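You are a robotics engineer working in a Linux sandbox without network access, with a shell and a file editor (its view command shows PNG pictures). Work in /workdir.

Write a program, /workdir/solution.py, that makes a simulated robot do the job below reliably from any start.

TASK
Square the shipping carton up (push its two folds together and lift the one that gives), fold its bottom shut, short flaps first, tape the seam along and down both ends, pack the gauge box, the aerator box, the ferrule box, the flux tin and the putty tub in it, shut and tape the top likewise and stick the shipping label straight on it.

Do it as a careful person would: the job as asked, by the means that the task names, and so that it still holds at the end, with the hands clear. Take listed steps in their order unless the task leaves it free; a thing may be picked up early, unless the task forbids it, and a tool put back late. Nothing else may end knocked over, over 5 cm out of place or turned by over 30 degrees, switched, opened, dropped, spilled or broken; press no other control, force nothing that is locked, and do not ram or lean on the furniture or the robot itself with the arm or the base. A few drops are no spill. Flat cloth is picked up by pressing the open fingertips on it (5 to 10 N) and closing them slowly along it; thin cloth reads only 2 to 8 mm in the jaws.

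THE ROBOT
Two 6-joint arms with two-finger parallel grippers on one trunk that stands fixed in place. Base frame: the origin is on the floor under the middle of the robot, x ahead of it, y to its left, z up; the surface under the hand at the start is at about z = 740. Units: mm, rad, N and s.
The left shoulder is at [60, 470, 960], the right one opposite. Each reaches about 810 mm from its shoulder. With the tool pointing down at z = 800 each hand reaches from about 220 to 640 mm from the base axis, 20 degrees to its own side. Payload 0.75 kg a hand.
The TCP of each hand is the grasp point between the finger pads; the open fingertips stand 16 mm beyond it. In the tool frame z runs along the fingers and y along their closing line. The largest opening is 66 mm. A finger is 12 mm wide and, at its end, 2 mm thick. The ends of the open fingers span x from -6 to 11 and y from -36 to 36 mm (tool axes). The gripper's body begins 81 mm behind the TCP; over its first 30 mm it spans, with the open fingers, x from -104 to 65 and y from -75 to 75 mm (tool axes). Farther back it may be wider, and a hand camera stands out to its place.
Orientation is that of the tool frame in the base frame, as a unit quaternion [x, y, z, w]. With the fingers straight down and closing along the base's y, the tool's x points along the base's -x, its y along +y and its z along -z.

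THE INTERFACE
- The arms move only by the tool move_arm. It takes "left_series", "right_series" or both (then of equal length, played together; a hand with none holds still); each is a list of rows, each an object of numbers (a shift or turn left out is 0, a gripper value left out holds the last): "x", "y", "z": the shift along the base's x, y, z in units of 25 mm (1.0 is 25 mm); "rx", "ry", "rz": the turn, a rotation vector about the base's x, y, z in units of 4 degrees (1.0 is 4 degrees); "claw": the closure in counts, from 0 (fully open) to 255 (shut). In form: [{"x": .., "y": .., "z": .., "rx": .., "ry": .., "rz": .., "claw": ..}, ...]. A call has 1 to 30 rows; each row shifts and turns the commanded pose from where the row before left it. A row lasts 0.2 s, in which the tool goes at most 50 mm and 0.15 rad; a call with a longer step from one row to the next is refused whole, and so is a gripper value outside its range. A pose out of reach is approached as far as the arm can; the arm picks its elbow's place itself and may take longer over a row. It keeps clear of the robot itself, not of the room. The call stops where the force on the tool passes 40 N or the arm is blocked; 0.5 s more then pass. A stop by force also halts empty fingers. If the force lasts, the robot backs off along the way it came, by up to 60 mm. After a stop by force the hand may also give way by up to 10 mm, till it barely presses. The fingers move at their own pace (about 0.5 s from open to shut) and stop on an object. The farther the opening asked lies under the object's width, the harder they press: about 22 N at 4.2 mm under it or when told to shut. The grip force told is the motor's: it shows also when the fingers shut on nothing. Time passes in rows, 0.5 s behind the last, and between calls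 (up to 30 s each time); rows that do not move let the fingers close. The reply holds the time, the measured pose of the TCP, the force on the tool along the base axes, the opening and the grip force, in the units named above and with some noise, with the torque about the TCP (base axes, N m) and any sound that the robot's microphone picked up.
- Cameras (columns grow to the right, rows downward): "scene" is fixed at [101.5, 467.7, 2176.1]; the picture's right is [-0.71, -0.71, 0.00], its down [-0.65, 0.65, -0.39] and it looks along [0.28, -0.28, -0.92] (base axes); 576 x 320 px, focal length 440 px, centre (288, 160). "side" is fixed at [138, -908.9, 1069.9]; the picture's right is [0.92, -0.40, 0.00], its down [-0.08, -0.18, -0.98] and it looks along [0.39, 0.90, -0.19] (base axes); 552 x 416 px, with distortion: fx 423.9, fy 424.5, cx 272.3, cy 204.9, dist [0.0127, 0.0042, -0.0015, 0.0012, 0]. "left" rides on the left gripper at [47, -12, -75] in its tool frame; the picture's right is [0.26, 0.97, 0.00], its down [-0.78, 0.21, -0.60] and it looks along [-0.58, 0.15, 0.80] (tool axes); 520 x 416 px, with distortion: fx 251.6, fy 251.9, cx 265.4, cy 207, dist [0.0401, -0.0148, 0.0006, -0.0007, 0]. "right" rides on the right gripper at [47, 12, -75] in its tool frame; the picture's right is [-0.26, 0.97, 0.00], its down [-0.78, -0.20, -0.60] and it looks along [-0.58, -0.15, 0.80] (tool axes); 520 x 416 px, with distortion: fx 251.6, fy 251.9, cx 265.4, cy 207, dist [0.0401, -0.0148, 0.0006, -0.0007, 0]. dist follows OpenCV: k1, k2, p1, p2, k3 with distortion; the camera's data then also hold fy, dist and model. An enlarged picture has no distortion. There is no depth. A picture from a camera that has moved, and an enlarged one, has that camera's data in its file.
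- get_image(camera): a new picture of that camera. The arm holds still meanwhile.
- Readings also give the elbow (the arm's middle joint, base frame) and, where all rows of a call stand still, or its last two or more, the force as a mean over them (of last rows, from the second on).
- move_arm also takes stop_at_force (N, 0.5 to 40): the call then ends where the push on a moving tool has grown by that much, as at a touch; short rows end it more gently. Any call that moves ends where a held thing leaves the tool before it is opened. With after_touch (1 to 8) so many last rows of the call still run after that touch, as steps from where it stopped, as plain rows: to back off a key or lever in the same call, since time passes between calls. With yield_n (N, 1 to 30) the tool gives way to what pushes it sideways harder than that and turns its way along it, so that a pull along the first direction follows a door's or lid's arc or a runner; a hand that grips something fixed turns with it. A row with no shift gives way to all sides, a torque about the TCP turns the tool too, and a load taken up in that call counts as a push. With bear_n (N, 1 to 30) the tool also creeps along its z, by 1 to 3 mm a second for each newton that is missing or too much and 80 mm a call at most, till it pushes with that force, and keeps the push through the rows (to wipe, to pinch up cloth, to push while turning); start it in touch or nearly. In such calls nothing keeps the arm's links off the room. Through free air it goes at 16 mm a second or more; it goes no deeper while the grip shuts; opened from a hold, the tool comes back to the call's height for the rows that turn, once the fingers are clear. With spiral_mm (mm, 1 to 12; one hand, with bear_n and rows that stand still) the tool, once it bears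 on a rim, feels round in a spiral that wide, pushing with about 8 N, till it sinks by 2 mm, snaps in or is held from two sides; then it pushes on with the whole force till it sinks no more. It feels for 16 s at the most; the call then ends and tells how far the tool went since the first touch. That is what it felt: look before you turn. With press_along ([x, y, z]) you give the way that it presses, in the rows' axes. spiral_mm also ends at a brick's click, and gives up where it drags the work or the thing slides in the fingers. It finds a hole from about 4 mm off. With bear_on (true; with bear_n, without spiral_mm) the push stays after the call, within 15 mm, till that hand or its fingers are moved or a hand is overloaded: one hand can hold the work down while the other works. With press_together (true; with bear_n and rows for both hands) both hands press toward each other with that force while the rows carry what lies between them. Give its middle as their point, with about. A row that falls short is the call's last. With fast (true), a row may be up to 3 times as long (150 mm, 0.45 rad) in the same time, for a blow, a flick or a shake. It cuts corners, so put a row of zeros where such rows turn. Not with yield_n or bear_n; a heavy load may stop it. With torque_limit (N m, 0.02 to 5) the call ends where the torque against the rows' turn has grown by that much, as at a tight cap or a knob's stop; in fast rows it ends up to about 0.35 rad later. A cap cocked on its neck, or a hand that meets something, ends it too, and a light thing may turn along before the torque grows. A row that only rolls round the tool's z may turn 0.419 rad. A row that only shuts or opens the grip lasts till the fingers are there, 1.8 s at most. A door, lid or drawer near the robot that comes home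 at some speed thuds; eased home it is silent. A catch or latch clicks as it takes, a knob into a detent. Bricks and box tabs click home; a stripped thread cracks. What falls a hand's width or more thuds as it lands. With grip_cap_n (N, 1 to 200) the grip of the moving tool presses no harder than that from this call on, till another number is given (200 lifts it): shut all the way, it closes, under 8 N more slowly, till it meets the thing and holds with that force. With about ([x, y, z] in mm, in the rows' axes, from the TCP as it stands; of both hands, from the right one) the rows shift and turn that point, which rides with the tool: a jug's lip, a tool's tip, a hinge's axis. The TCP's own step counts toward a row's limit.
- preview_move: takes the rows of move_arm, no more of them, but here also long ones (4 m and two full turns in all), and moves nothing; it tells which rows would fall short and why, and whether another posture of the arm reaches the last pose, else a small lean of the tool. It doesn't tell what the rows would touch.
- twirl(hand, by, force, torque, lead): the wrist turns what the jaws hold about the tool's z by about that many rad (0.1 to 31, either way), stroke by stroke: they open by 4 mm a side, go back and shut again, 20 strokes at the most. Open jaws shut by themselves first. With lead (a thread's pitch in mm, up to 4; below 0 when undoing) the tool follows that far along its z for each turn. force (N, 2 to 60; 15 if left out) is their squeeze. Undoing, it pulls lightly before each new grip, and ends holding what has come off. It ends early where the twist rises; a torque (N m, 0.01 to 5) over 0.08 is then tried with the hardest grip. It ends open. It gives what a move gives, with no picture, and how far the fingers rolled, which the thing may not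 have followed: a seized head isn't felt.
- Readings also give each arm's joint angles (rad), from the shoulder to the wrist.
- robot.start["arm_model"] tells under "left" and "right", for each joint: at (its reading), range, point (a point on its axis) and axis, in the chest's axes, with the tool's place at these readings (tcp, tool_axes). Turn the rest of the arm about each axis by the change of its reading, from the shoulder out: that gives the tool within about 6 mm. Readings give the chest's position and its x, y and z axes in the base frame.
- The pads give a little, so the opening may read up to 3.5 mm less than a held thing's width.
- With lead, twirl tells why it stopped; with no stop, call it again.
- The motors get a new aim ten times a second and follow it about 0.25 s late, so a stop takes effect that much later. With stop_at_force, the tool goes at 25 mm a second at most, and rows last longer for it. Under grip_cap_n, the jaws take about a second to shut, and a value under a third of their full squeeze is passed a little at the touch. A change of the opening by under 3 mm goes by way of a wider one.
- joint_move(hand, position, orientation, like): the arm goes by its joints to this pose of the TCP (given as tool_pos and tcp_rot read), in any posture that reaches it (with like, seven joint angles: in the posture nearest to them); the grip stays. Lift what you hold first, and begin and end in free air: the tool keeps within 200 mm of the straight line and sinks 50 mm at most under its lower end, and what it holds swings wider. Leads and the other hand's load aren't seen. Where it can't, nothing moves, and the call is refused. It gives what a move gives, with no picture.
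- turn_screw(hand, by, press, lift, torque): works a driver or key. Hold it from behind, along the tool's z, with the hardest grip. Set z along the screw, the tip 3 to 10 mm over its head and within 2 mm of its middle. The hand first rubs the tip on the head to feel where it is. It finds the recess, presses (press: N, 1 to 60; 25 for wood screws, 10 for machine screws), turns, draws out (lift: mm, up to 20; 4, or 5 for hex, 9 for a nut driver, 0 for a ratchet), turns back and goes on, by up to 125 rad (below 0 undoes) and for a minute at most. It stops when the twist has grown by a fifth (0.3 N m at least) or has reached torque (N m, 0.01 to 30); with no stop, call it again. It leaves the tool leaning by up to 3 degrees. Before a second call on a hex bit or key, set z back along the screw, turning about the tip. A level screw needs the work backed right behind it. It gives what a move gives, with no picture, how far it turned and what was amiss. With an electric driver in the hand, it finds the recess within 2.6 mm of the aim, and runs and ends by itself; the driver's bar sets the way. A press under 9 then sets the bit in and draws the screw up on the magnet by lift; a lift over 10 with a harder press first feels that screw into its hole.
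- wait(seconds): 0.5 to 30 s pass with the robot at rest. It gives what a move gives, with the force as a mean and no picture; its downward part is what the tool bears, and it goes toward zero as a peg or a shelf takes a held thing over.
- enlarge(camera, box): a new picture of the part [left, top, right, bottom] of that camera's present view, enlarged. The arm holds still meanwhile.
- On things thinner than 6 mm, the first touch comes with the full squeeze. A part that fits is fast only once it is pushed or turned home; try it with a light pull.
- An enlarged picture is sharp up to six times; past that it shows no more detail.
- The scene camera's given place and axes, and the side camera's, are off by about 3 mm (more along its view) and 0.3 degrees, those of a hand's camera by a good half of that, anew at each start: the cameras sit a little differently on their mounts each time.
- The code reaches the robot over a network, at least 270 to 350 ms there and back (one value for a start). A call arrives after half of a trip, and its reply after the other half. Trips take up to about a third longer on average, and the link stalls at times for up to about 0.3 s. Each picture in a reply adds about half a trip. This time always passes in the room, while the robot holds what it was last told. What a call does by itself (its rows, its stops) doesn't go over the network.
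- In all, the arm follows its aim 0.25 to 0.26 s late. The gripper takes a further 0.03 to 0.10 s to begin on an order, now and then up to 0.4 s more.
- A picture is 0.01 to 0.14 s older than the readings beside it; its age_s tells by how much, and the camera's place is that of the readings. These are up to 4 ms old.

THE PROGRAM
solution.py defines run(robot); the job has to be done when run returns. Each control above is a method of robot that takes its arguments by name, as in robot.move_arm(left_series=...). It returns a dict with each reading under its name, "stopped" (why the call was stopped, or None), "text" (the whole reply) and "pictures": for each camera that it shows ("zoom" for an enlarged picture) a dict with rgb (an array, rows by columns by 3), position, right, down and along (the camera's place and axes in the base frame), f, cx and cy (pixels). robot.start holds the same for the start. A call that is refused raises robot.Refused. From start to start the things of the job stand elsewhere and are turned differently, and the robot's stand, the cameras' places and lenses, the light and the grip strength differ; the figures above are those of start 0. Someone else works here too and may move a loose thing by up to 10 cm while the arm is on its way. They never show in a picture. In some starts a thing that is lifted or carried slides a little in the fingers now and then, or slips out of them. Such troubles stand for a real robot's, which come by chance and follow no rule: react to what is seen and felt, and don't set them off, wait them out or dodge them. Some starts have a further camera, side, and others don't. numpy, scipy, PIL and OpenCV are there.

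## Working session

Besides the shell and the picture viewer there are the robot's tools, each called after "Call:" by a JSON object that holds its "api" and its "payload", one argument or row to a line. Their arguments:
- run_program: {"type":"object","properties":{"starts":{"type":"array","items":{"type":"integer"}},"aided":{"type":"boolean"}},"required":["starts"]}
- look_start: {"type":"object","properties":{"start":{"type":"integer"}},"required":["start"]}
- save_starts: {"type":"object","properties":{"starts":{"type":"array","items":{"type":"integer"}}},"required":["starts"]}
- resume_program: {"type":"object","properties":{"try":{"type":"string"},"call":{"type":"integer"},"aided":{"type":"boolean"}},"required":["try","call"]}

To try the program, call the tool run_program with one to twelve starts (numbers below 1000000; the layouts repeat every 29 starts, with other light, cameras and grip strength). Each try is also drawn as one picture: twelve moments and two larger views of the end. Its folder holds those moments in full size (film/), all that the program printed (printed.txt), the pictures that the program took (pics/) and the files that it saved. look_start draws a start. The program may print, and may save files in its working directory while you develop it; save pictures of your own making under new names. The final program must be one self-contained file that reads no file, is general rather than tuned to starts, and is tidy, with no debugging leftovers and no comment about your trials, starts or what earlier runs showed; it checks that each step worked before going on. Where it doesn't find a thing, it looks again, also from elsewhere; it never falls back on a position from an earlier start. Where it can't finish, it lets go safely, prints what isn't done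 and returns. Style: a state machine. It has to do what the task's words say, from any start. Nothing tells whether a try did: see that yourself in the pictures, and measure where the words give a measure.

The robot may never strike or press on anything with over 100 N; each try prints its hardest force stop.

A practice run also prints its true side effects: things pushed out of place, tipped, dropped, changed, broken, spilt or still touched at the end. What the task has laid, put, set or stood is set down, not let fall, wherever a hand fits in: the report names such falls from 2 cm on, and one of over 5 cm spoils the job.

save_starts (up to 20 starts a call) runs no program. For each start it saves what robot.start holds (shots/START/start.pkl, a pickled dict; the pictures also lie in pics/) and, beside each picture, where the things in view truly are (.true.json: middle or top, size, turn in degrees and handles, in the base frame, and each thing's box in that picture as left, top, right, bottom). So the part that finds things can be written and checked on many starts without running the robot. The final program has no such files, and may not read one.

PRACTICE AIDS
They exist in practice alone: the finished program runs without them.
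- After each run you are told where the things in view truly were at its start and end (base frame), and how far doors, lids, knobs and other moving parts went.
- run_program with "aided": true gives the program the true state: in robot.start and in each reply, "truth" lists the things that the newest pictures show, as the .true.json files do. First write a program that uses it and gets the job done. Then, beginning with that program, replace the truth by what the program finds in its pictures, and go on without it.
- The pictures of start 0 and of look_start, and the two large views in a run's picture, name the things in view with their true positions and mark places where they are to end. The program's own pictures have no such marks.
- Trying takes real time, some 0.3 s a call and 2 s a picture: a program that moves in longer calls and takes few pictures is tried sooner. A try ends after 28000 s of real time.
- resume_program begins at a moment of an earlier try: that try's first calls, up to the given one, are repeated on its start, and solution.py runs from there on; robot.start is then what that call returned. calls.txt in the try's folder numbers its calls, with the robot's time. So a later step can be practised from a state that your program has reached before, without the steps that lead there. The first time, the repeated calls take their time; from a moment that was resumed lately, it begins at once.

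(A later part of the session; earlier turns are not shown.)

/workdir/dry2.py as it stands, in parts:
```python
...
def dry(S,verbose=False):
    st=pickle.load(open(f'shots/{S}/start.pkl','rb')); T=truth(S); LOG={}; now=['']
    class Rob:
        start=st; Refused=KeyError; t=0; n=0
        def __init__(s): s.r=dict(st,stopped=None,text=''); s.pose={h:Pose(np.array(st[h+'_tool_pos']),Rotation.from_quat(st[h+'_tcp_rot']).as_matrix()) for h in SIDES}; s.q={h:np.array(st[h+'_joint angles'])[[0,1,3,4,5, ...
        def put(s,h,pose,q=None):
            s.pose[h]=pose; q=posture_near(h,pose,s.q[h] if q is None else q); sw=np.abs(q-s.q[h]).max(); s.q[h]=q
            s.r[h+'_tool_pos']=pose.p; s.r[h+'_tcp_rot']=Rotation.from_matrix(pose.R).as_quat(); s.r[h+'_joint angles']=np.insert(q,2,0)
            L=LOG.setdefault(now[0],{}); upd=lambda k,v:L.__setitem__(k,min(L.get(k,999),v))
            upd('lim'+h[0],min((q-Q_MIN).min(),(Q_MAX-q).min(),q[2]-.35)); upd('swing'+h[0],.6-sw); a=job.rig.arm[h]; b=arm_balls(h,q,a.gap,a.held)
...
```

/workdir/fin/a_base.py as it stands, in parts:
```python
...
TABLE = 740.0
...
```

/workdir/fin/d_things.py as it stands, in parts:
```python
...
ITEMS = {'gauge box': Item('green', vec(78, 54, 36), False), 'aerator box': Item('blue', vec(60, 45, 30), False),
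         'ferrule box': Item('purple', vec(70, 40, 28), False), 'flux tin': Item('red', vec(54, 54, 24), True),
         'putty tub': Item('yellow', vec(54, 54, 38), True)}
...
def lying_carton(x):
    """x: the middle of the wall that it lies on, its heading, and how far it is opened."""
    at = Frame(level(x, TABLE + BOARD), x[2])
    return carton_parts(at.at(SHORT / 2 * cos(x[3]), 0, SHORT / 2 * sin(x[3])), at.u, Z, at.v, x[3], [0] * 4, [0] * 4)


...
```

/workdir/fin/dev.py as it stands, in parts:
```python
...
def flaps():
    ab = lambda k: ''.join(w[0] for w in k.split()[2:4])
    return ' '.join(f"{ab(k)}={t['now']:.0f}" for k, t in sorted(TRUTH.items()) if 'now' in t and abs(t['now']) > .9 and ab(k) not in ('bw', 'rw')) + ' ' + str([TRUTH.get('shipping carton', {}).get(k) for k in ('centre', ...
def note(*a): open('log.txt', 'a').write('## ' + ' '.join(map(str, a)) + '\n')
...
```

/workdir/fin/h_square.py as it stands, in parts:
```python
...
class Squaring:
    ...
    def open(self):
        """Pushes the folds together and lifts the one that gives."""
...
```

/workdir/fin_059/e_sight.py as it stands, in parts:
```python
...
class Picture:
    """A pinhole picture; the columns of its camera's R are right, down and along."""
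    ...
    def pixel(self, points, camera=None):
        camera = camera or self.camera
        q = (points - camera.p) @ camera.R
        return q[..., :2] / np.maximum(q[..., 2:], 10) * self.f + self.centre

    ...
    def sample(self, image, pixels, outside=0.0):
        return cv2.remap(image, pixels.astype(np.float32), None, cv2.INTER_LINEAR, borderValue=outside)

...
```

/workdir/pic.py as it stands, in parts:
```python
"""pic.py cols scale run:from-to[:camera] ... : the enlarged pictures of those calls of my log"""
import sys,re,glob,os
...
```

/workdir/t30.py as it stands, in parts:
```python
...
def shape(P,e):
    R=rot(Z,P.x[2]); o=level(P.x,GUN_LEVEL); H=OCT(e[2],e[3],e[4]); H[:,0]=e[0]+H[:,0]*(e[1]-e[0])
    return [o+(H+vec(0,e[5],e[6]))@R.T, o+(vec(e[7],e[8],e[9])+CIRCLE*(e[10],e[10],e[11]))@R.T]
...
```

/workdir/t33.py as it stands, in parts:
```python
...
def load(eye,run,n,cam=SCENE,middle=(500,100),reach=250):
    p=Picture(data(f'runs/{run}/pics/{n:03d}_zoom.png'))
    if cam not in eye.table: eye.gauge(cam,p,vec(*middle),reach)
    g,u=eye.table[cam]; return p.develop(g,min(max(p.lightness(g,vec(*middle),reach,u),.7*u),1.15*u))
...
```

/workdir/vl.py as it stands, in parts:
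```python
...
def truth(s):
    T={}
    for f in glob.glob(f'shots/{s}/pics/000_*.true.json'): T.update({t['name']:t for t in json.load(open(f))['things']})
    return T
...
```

```bash
cd /workdir && cat vl.py | head -30; cat > t50.py <<'EOF'
from vl import *
tiles=[]
for S in range(29):
    st=pickle.load(open(f'shots/{S}/start.pkl','rb')); T=truth(S); P=Picture(st['pictures']['scene'])
    xs=np.arange(700,150,-4.); ys=np.arange(640,-60,-4.)
    g=np.stack(np.meshgrid(ys,xs),-1); pts=np.dstack([g[...,1],g[...,0],np.full(g.shape[:2],TABLE)])
    im=P.sample(P.rgb,P.pixel(pts)).copy(); c=T['shipping carton']; cm=np.vstack(lying_carton([*c['centre'][:2],c['yaw'],2]))[:,0].min()
    it=np.array([T[n]['centre'] for n in ITEMS if n in T]); px=lambda x,y:(int((640-y)/4),int((700-x)/4))
    cv2.line(im,px(cm,640),px(cm,-60),(255,0,0),1); cv2.line(im,px(700,it[:,1].max()+75),px(150,it[:,1].max()+75),(0,255,0),1); cv2.putText(im,f'{S} {cm:.0f}',(2,12),0,.4,(255,255,0),1)
    tiles.append(im)
tiles+=[tiles[0]*0]*3
cv2.imwrite('m.png',np.vstack([np.hstack(tiles[i:i+8]) for i in range(0,32,8)])[...,::-1])
EOF
python3 t50.py
```

```text
import os; os.environ['OMP_NUM_THREADS']='1'; os.environ['OPENBLAS_NUM_THREADS']='1'
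import glob as _g
exec(''.join(open(f).read() for f in sorted(_g.glob('/workdir/fin/[a-y]_*.py'))))
import json,glob,pickle,time,sys
from PIL import Image
np.set_printoptions(suppress=True, precision=1, linewidth=220)
def data(path):
    j=json.load(open(path.replace('.png','.json'))); j['rgb']=np.array(Image.open(path).convert('RGB'))
    if 'dist' in j and any(j['dist']): j['rgb']=cv2.undistort(j['rgb'],np.array([[j['f'],0,j['cx']-.5],[0,j['f'],j['cy']-.5],[0,0,1]]),np.array(j['dist']))
    return j
def truth(s):
    T={}
    for f in glob.glob(f'shots/{s}/pics/000_*.true.json'): T.update({t['name']:t for t in json.load(open(f))['things']})
    return T
def draw(im,pic,parts,k=1,col=(0,255,255)):
    m=fill([(pic.pixel(p)+.5)*k-.5 for p in parts],pic.size*k).astype(np.uint8); im[(m-cv2.erode(m,np.ones((3,3))))>0]=col
def tile(ims,cols,out='m.png'):
    h=max(i.shape[0] for i in ims); w=max(i.shape[1] for i in ims); rows=(len(ims)+cols-1)//cols
    W=np.zeros((rows*h,cols*w,3),np.uint8)
    for k,i in enumerate(ims):
        if i.ndim==2: i=np.dstack([(i*255).astype(np.uint8)]*3)
        W[(k//cols)*h:(k//cols)*h+i.shape[0],(k%cols)*w:(k%cols)*w+i.shape[1]]=i
    Image.fromarray(W).save(out)
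```

View /workdir/m.png

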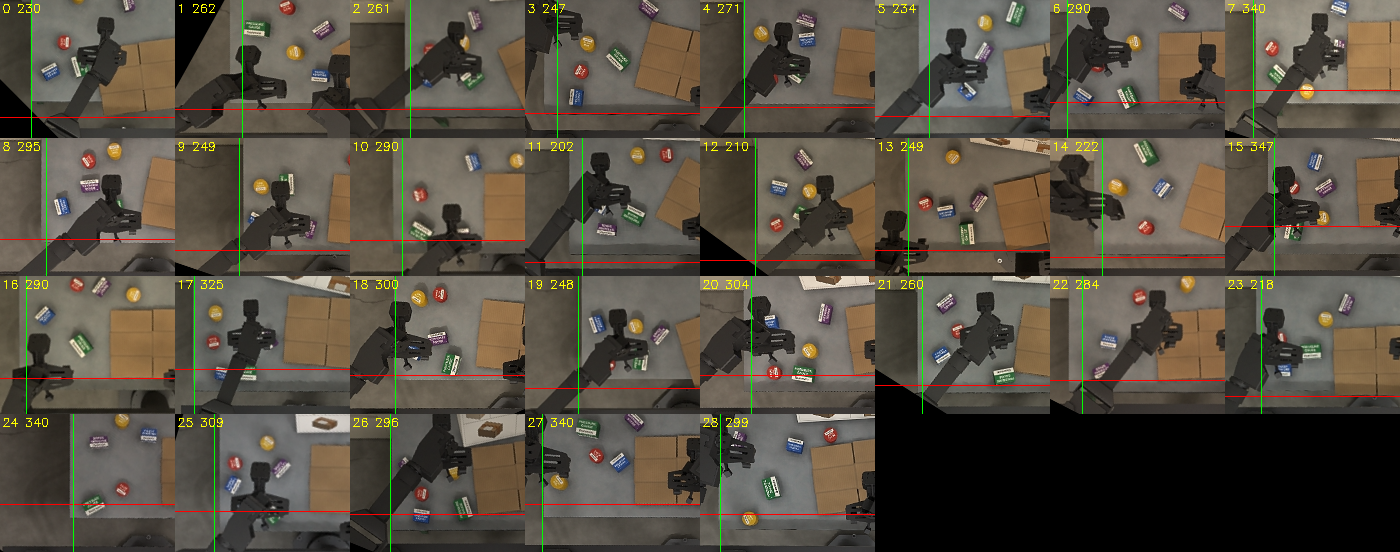

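```bash
cd /workdir; ls; wc -l fin/*.py
```

```text
__pycache__
cal.pkl
data
dry.py
dry2.py
dryA.txt
dryB.txt
dryr.py
e_1.py
e_2.py
ed.py
exp
fin
fin_059
last.sh
lg.sh
m.png
m0.png
m1.png
m2.png
mk.sh
mk2.sh
mon.sh
mont.py
pic.py
pics
resume.txt
runs
shots
sm.sh
solution.py
src
start0
t1.py
t10.py
t11.py
t12.py
t13.py
t14.py
t15.py
t16.py
t17.py
t18.py
t19.py
t2.py
t20.py
t21.py
t22.py
t23.py
t24.py
t25.py
t26.py
t27.py
t28.py
t29.py
t3.py
t30.py
t31.py
t32.py
t33.py
t34.py
t35.py
t36.py
t37.py
t38.py
t39.py
t4.py
t40.py
t5.py
t50.py
t6.py
t7.py
t8.py
t9.py
t_look.py
tl.py
vl.py
   133 fin/a_base.py
   109 fin/b_kin.py
   328 fin/c_rig.py
   102 fin/d_things.py
    91 fin/dev.py
   183 fin/e_sight.py
   263 fin/f_eye.py
   223 fin/g_items.py
   234 fin/h_square.py
   126 fin/i_fold.py
    73 fin/j_turn.py
   145 fin/k_tape.py
    87 fin/l_label.py
   216 fin/y_job.py
  2313 total
```

```bash
cd /workdir; cat fin/a_base.py fin/c_rig.py
```

```text
import copy
import itertools
import math
import re
from collections import Counter, namedtuple

import cv2
import numpy as np
from scipy.ndimage import map_coordinates
from scipy.optimize import least_squares
from scipy.spatial.transform import Rotation

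# ---------------------------------------------------------------- geometry (mm, degrees, N)

TABLE = 740.0
SIDES = LEFT, RIGHT = 'left', 'right'
SIGN, OTHER = {LEFT: 1.0, RIGHT: -1.0}, {LEFT: RIGHT, RIGHT: LEFT}
X, Y, Z = np.eye(3)
ZERO = np.zeros(3)
TIP = 16.0 * Z
CUBE = np.array(list(itertools.product((-1.0, 1.0), repeat=3)))

# Where a hand is to be, the force it is to push with there, and its opening (None: as it is).
Pose = namedtuple('Pose', 'p R push gap', defaults=(ZERO, None))
Box = namedtuple('Box', 'centre R half')


class Trouble(Exception):
    """A step did not go as planned."""


def vec(*a):
    return np.array(a, float)


def norm(v):
    return float(np.linalg.norm(v))


def unit(v):
    return np.asarray(v, float) / norm(v)


def sin(deg):
    return math.sin(math.radians(deg))


def cos(deg):
    return math.cos(math.radians(deg))


def heading(deg):
    return vec(cos(deg), sin(deg), 0)


def bearing(v):
    return math.degrees(math.atan2(v[1], v[0]))


def wrap(deg, period=360):
    return (deg + period / 2) % period - period / 2


def level(p, z):
    return vec(p[0], p[1], z)


def spin(w):
    """The rotation by the vector w (rad)."""
    return cv2.Rodrigues(np.asarray(w, float))[0]


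def rot(axis, deg):
    return spin(unit(axis) * math.radians(deg))


def turn_between(A, B):
    """The rotation vector (rad) that takes A to B."""
    return Rotation.from_matrix(B @ A.T).as_rotvec()


def angle(A, B):
    return math.degrees(math.acos(np.clip((np.trace(B @ A.T) - 1) / 2, -1, 1)))


def aim(z, y=None, x=None):
    """The tool's orientation with the fingers along z and the closing line near y, or its x near x."""
    z = unit(z)
    x = unit(np.cross(np.cross(z, x) if y is None else y, z))
    return np.column_stack([x, np.cross(z, x), z])


def lean(way, dip):
    """Fingers pointing along a level direction and down by dip, closing level, the camera below."""
    return aim(way * cos(dip) - Z * sin(dip), x=-way * sin(dip) - Z * cos(dip))


def touch(point, R, tip=TIP, push=ZERO, gap=None):
    """The pose that brings a point of the tool to a point of the room."""
    return Pose(point - R @ np.asarray(tip, float), R, push, gap)


def shifted(pose, by):
    return Pose(pose.p + by, pose.R, ZERO, pose.gap)


def blend(a, b, t, point=ZERO):
    """The pose at t on the way from a to b, on which the given point of the tool goes straight."""
    R = spin(turn_between(a.R, b.R) * t) @ a.R
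    p = (a.p + a.R @ point) * (1 - t) + (b.p + b.R @ point) * t - R @ point
    return Pose(p, R, a.push * (1 - t) + b.push * t, b.gap)


def upright(centre, yaw, size):
    return Box(np.asarray(centre, float), rot(Z, yaw), np.asarray(size, float) / 2)


def corners(box):
    return box.centre + (CUBE * box.half) @ box.R.T


def bounds(points):
    """The box round a symmetric set of points."""
    centre = points.mean(0)
    R = np.linalg.svd(points - centre, full_matrices=False)[2].T
    return Box(centre, R, np.abs((points - centre) @ R).max(0))


def distance(points, box):
    """Signed distance of points from a box."""
    q = np.abs((points - box.centre) @ box.R) - box.half
    return np.linalg.norm(np.maximum(q, 0), axis=-1) + np.minimum(q.max(-1), 0)


# ---------------------------------------------------------------- moving the arms

LAG = np.radians([0.3, 0.6, 0.5, 0.22, 0.18, 0.28])   # by which friction keeps each joint behind its aim
STIFFNESS = vec(70, 220, 220, 35, 65, 12) * 1000      # N mm / rad
SAG = (3.6, 4.0, 5.0)                                 # weight of upper arm, forearm and hand that the motors leave
OPEN = 66.0


class Arm:
    """One arm: what it reads, how far that is off, and what it was last told."""

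    def __init__(self, side, reply):
        self.side = side
        self.error = np.zeros(9)   # of the joints' readings (degrees) and of the shoulder's place
        self.let_go()
        self.read(reply)
        self.restart()
        self.told, self.lapsed = self.command(self.goal), False   # it hangs under its aim from the outset

    def let_go(self):
        self.point, self.weight, self.held = TIP, 0.0, ()

    def read(self, reply):
        h = self.side
        self.joints = np.array(reply[h + '_joint angles'], float)[[0, 1, 3, 4, 5, 6]]
        self.reading = Pose(np.array(reply[h + '_tool_pos'], float),
                            Rotation.from_quat(reply[h + '_tcp_rot']).as_matrix())
        self.width = reply[h + '_gripper_width']

    def correct(self, pose, joints, error=None):
        """The true pose of something that rides on the hand, from the pose read for it."""
        error = self.error if error is None else error
        p0, R0 = forward(self.side, joints)[:2]
        p1, R1 = forward(self.side, joints + np.radians(error[:6]))[:2]
        D = R1 @ R0.T
        return Pose(p1 + error[6:] + D @ (pose.p - p0), D @ pose.R)

    def recalibrate(self, error):
        self.q = self.q + np.radians(error - self.error)[:6]
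        self.error = error
        self.goal = self.pose_in(self.q)

    def pose_in(self, q):
        p, R = forward(self.side, q)[:2]
        return Pose(p + self.error[6:], R)

    def pose(self):
        return self.correct(self.reading, self.joints)

    def miss(self):
        """From where the tool's working point is to where it should be."""
        now = self.pose()
        return self.goal.p - now.p + (self.goal.R - now.R) @ self.point

    def laden(self):
        return bool(self.held or self.weight)

    def restart(self, keep_aim=False):
        """The robot has made the measured pose the commanded one; the next call puts the arm back on its aim."""
        self.told, self.lapsed, self.play = self.reading, True, np.zeros(6)
        self.q = self.joints + np.radians(self.error[:6])
        if not keep_aim:
            self.goal, self.trim = self.pose(), np.zeros(3)
        if not self.laden():
            self.gap = self.width

    def balls(self, q=None):
        return arm_balls(self.side, self.q if q is None else q, self.gap, self.held)

    def command(self, pose):
        """The pose to ask for so that the soft arm gets to this one and pushes as wanted."""
        q = posture_near(self.side, Pose(pose.p + self.trim - self.error[6:], pose.R), self.q)
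        self.play = np.clip(self.play + (q - self.q) / math.radians(0.4), -1, 1)
        self.q = q
        p, R, axes, joints = forward(self.side, q)
        torque = np.cross(axes, p + R @ self.point - joints) @ pose.push
        loads = [((joints[1] + joints[2]) / 2, SAG[0], 2), ((joints[2] + joints[3]) / 2, SAG[1], 3),
                 (joints[3] + 90 * R[:, 2], SAG[2], 6), (p + R @ self.point / 2, self.weight, 6)]
        for centre, weight, n in loads:
            torque[:n] += np.cross(axes[:n], centre - joints[:n])[:, 2] * weight
        return Pose(*forward(self.side, q - np.radians(self.error[:6]) + LAG * self.play + torque / STIFFNESS)[:2])

    def row(self, pose):
        """The next row of move_arm on the way to a pose."""
        want = self.command(pose)
        shift, turn = want.p - self.told.p, turn_between(self.told.R, want.R)
        shift *= min(1, 49 / (norm(shift) + 1e-9))
        turn *= min(1, 0.148 / (norm(turn) + 1e-9))
        self.told, self.goal, self.lapsed = Pose(self.told.p + shift, spin(turn) @ self.told.R), pose, False
        steps = zip(('x', 'y', 'z', 'rx', 'ry', 'rz'), [*shift / 25, *np.degrees(turn) / 4])
        row = {name: float(step) for name, step in steps if abs(step) > 1e-6}
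        if pose.gap is not None and abs(pose.gap - self.gap) > 3:
            row['claw'], self.gap = claw(pose.gap), pose.gap
        return row


def claw(gap):
    return round(255 * (1 - min(max(gap, 0), OPEN) / OPEN))


class Rig:
    """Both arms and the cameras; `room` holds the boxes that free moves keep away from."""

    def __init__(self, robot):
        self.robot = robot
        self.arm = {h: Arm(h, robot.start) for h in SIDES}
        self.room = {'trunk': [TRUNK], 'table': [upright((600, 0, TABLE - 200), 0, (800, 1500, 400))]}
        self.heard = []

    def call(self, name, **arguments):
        reply = getattr(self.robot, name)(**arguments)
        for arm in self.arm.values():
            if arm.side + '_tool_pos' in reply:
                arm.read(reply)
        self.heard += [line[7:] for line in reply['text'].split('\n') if line.startswith('heard')]
        return reply

    def play(self, series, patience=4):
        """Plays a pose a row, and goes on after harmless stops; says why it was cut short, if it was."""
        while True:
            count = len(next(iter(series.values())))
            if not count:
                return None
            moving = set(series)
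            series = {**{h: [arm.goal] * count for h, arm in self.arm.items() if arm.lapsed}, **series}
            reply = self.call('move_arm', **{h + '_series': list(map(self.arm[h].row, series[h][:30])) for h in series})
            why = reply['stopped'] or next((line for line in reply['text'].split('\n') if 'out of reach' in line), None)
            done = 30
            if why:
                blamed = [h for h in SIDES if h + ' hand' in why] or SIDES
                short = re.search(r'short by ([\d.]+) mm', why)
                harmless = (float(short[1]) < 25 if short else 'left the tool' in why
                            and not any(self.arm[h].laden() for h in blamed))
                for h in SIDES if reply['stopped'] else series:
                    arm = self.arm[h]
                    arm.restart(harmless and patience > 0 or h not in (*moving, *blamed))
                    if not reply['stopped']:
                        arm.told = arm.command(arm.pose()._replace(push=arm.goal.push))
                if not harmless or patience == 0:
                    return why
                done, patience = min(int(re.search(r'row (\d+)', why)[1]), count - 1) or 1, patience - 1
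            series = {h: series[h][done:] for h in moving}

    def move(self, paths, step=35, turn=7, still=0, must=True, patience=4):
        """Leads each hand through its poses, the two in step, by at most step mm and turn degrees a row."""
        paths = {h: [path] if isinstance(path, Pose) else path for h, path in paths.items()}
        series = {h: [self.arm[h].goal._replace(gap=self.arm[h].gap)] for h in paths}
        for i in range(max(map(len, paths.values()))):
            legs = {h: (series[h][-1], path[min(i, len(path) - 1)]) for h, path in paths.items()}
            n = max(1, *(math.ceil(max((norm(b.p - a.p) + 1.5 * norm(b.push - a.push)) / step, angle(a.R, b.R) / turn))
                         for a, b in legs.values()))
            for h, (a, b) in legs.items():
                change = 0 if b.gap is None else b.gap - a.gap
                stages = max(1, int(abs(change) / 5))
                series[h] += [blend(a, b, k / n, self.arm[h].point)._replace(gap=a.gap + change * (k * stages // n) / stages)
                              for k in range(1, n + 1)]
        why = self.play({h: poses[1:] + poses[-1:] * still for h, poses in series.items()}, patience)
        if why and must:
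            raise Trouble('a move was cut short: ' + why[:90])
        return not why

    def go(self, h, *poses, **pace):
        return self.move({h: list(poses)}, **pace)

    def shift(self, h, by, **pace):
        return self.go(h, shifted(self.arm[h].goal, by), **pace)

    def settle(self, *hands, rounds=2, within=1.5):
        """Takes out what the free hands are still off their aim."""
        for limit in [within] + [2.5] * (rounds - 1) + [6]:
            off = [h for h in hands if norm(self.arm[h].miss()) > limit]
            if not off:
                return
            for h in off:
                self.nudge(h, self.arm[h].miss())
            self.move({h: self.arm[h].goal for h in off}, still=1)

    def nudge(self, h, by):
        trim = self.arm[h].trim + by
        self.arm[h].trim = trim * min(1, 30 / (norm(trim) + 1e-9))

    def follow(self, paths, limit=math.inf, **pace):
        """Like move, but makes up after each pose for what the work has held the hands back by, up to a limit."""
        before = {h: self.arm[h].trim for h in paths}
        for i in range(max(map(len, paths.values()))):
            poses = {h: path[min(i, len(path) - 1)] for h, path in paths.items()}
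            if not self.move(poses, must=False, **pace):
                self.move(poses, **pace)
            for h in paths:
                if norm(self.arm[h].miss()) > limit:
                    raise Trouble(f'something holds the {h} hand back')
                self.nudge(h, 0.6 * self.arm[h].miss())
        for h in paths:
            self.arm[h].trim = before[h]

    def see_through(self, paths, **pace):
        """Like move, for a load that must not be left in mid-air: after a stop it goes on from the nearest pose."""
        for _ in range(3):
            if self.move(paths, must=False, **pace):
                return
            h = next(iter(paths))
            now = self.arm[h].goal
            i = np.argmin([norm(pose.p - now.p) + 2 * angle(pose.R, now.R) for pose in paths[h]])
            paths = {h: path[min(i + 1, len(path) - 1):] for h, path in paths.items()}

    def back_off(self):
        """Takes the pressure off and draws the hands away; only a thing that one hand holds stays in it."""
        ways = {}
        for h, arm in self.arm.items():
            arm.goal, arm.trim, arm.lapsed = arm.pose(), np.zeros(3), True
            if not arm.held:
                arm.let_go()
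            if clearance(arm.balls(), self.obstacles(('trunk',))) < 40:
                back = ZERO if arm.held else -45 * arm.goal.R[:, 2]
                ways[h] = [shifted(arm.goal, back), shifted(arm.goal, back + 70 * Z + 20 * unit(shoulder(h) - arm.goal.p))]
        pinching = {h: min(arm.width + 25, OPEN) for h, arm in self.arm.items() if not arm.held and 1.5 < arm.width < 30}
        if pinching:
            self.grip(pinching)
        if ways:
            self.move(ways, step=15, must=False)

    def grip(self, gaps):
        """Opens or shuts resting hands; a gap of zero grips hard."""
        for h in gaps:
            self.arm[h].gap = math.inf
        self.play({h: [self.arm[h].goal._replace(gap=gap)] * 3 for h, gap in gaps.items()})

    def holds(self, h, width):
        return width - 5 < self.arm[h].width < width + 6 and self.arm[h].width > 1

    def clasp(self, h, width):
        """Shuts a hand; tells whether something of that width is in it."""
        self.grip({h: 0})
        return self.holds(h, width)

    def wait(self, seconds):
        self.call('wait', seconds=seconds)

    def obstacles(self, but=()):
        return [box for name, boxes in self.room.items() if name not in but for box in boxes]

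    def rate(self, h, poses, but=None, squeeze=0):
        """The best posture to begin the poses in, and a mark for them that is above zero if they can be done."""
        best = None
        for q in postures(h, poses[0]):
            way = trace(h, poses, q)
            mark = min(ease(way), 0.3)
            if but is not None and mark > 0:
                gap = OPEN if poses[0].gap is None else poses[0].gap
                balls = np.vstack([arm_balls(h, k, gap, self.arm[h].held) for k in way])
                mark = min(mark, (clearance(balls, self.obstacles(but)) + squeeze) / 60)
            mark *= 1 - (0.03 * np.abs(q - self.arm[h].q).sum() + 0.4 * (q[4] < 0)) * np.sign(mark)
            if best is None or mark > best[0]:
                best = mark, q
        return best

    def enter(self, h, *plans, but=None, bias=0.0):
        """Goes through free air to the first pose of the best plan, and tells which that is."""
        marks = [self.rate(h, plan, but) for plan in plans]
        i = max(range(len(plans)), key=lambda k: marks[k][0] - bias * k)
        if marks[i][0] < -0.08:
            raise Trouble(f'the {h} arm has no good way to do the next move')
        self.travel(h, marks[i][1], plans[i][0].gap)
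        return i

    def routes(self, h, q):
        """Lists of postures from the present one to q, the shorter ones first."""
        def raised(k, by):
            p, R = forward(h, k)[:2]
            inward = unit(level(shoulder(h) - p, 0))
            for back in (0, 40, 80, 120):
                high = posture_near(h, Pose(p + by * Z + back * inward, R), k)
                if high[2] > 0.5 and np.abs(high - k).max() < 1.2 and (np.clip(high, Q_MIN, Q_MAX) == high).all():
                    return high
            return k - vec(0, by / 450, 0, 0, 0, 0)

        now = self.arm[h].q
        yield [now, q]
        for a, b in sorted(itertools.product((0, 70, 150, 250), repeat=2), key=sum)[1:]:
            yield [now, raised(now, a), raised(q, b), q]
        for a, yaw in itertools.product((70, 150), ((now[0] + q[0]) / 2, 0.2)):
            start, end = raised(now, a), raised(q, a)
            yield [now, start, vec(yaw, -0.6, 1.9, *start[3:]), vec(yaw, -0.6, 1.9, *end[3:]), end, q]

    def travel(self, h, q, gap=None):
        """Takes the arm to a posture by a way that keeps clear of the room and of the other arm."""
        arm, other, boxes = self.arm[h], self.arm[OTHER[h]].balls(), self.obstacles()
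        ends = [clearance(arm.balls(k), boxes, other) for k in (arm.q, q)]
        best = None
        for route in self.routes(h, q):
            way = [k for a, b in zip(route, route[1:]) for k in between(a, b)]
            room = [clearance(arm.balls(k), boxes, other) - min(25, ends[0] + 4 * i, ends[1] + 4 * (len(way) - 1 - i))
                    for i, k in enumerate(way)]
            if best is None or min(room, default=0) > best[0]:
                best = min(room, default=0), way
            if best[0] > -3:
                break
        if best[0] < -20:
            raise Trouble(f'no free way for the {h} arm')
        arm.trim = np.zeros(3)
        for bent_up, way in itertools.groupby(best[1] or [q], key=lambda k: k[4] > 0):
            way = list(way)
            if bent_up != (arm.q[4] > 0):
                self.jump(h, way[0])
            if (not self.go(h, *map(arm.pose_in, way), step=48, turn=8.4, must=False, patience=0)
                    or np.abs(arm.joints - way[-1]).max() > 0.5):
                self.jump(h, way[-1])
        if gap is not None and abs(gap - arm.gap) > 3:
            self.grip({h: gap})

    def jump(self, h, q):
        """Lets the robot itself find the way to a posture."""
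        arm = self.arm[h]
        arm.q, pose = q, arm.pose_in(q)
        want = arm.command(pose)
        try:
            reply = self.call('joint_move', hand=h, position=want.p.tolist(), like=np.insert(q, 2, 0).tolist(),
                              orientation=Rotation.from_matrix(want.R).as_quat().tolist())
        except self.robot.Refused as refusal:
            arm.q = arm.joints + np.radians(arm.error[:6])
            raise Trouble(f'the {h} arm cannot get there: {refusal}')
        arm.told, arm.goal, arm.lapsed = want, pose, False
        if reply['stopped']:
            for each in self.arm.values():
                each.restart(each is not arm)
            raise Trouble('a move was cut short: ' + reply['stopped'][:90])
```

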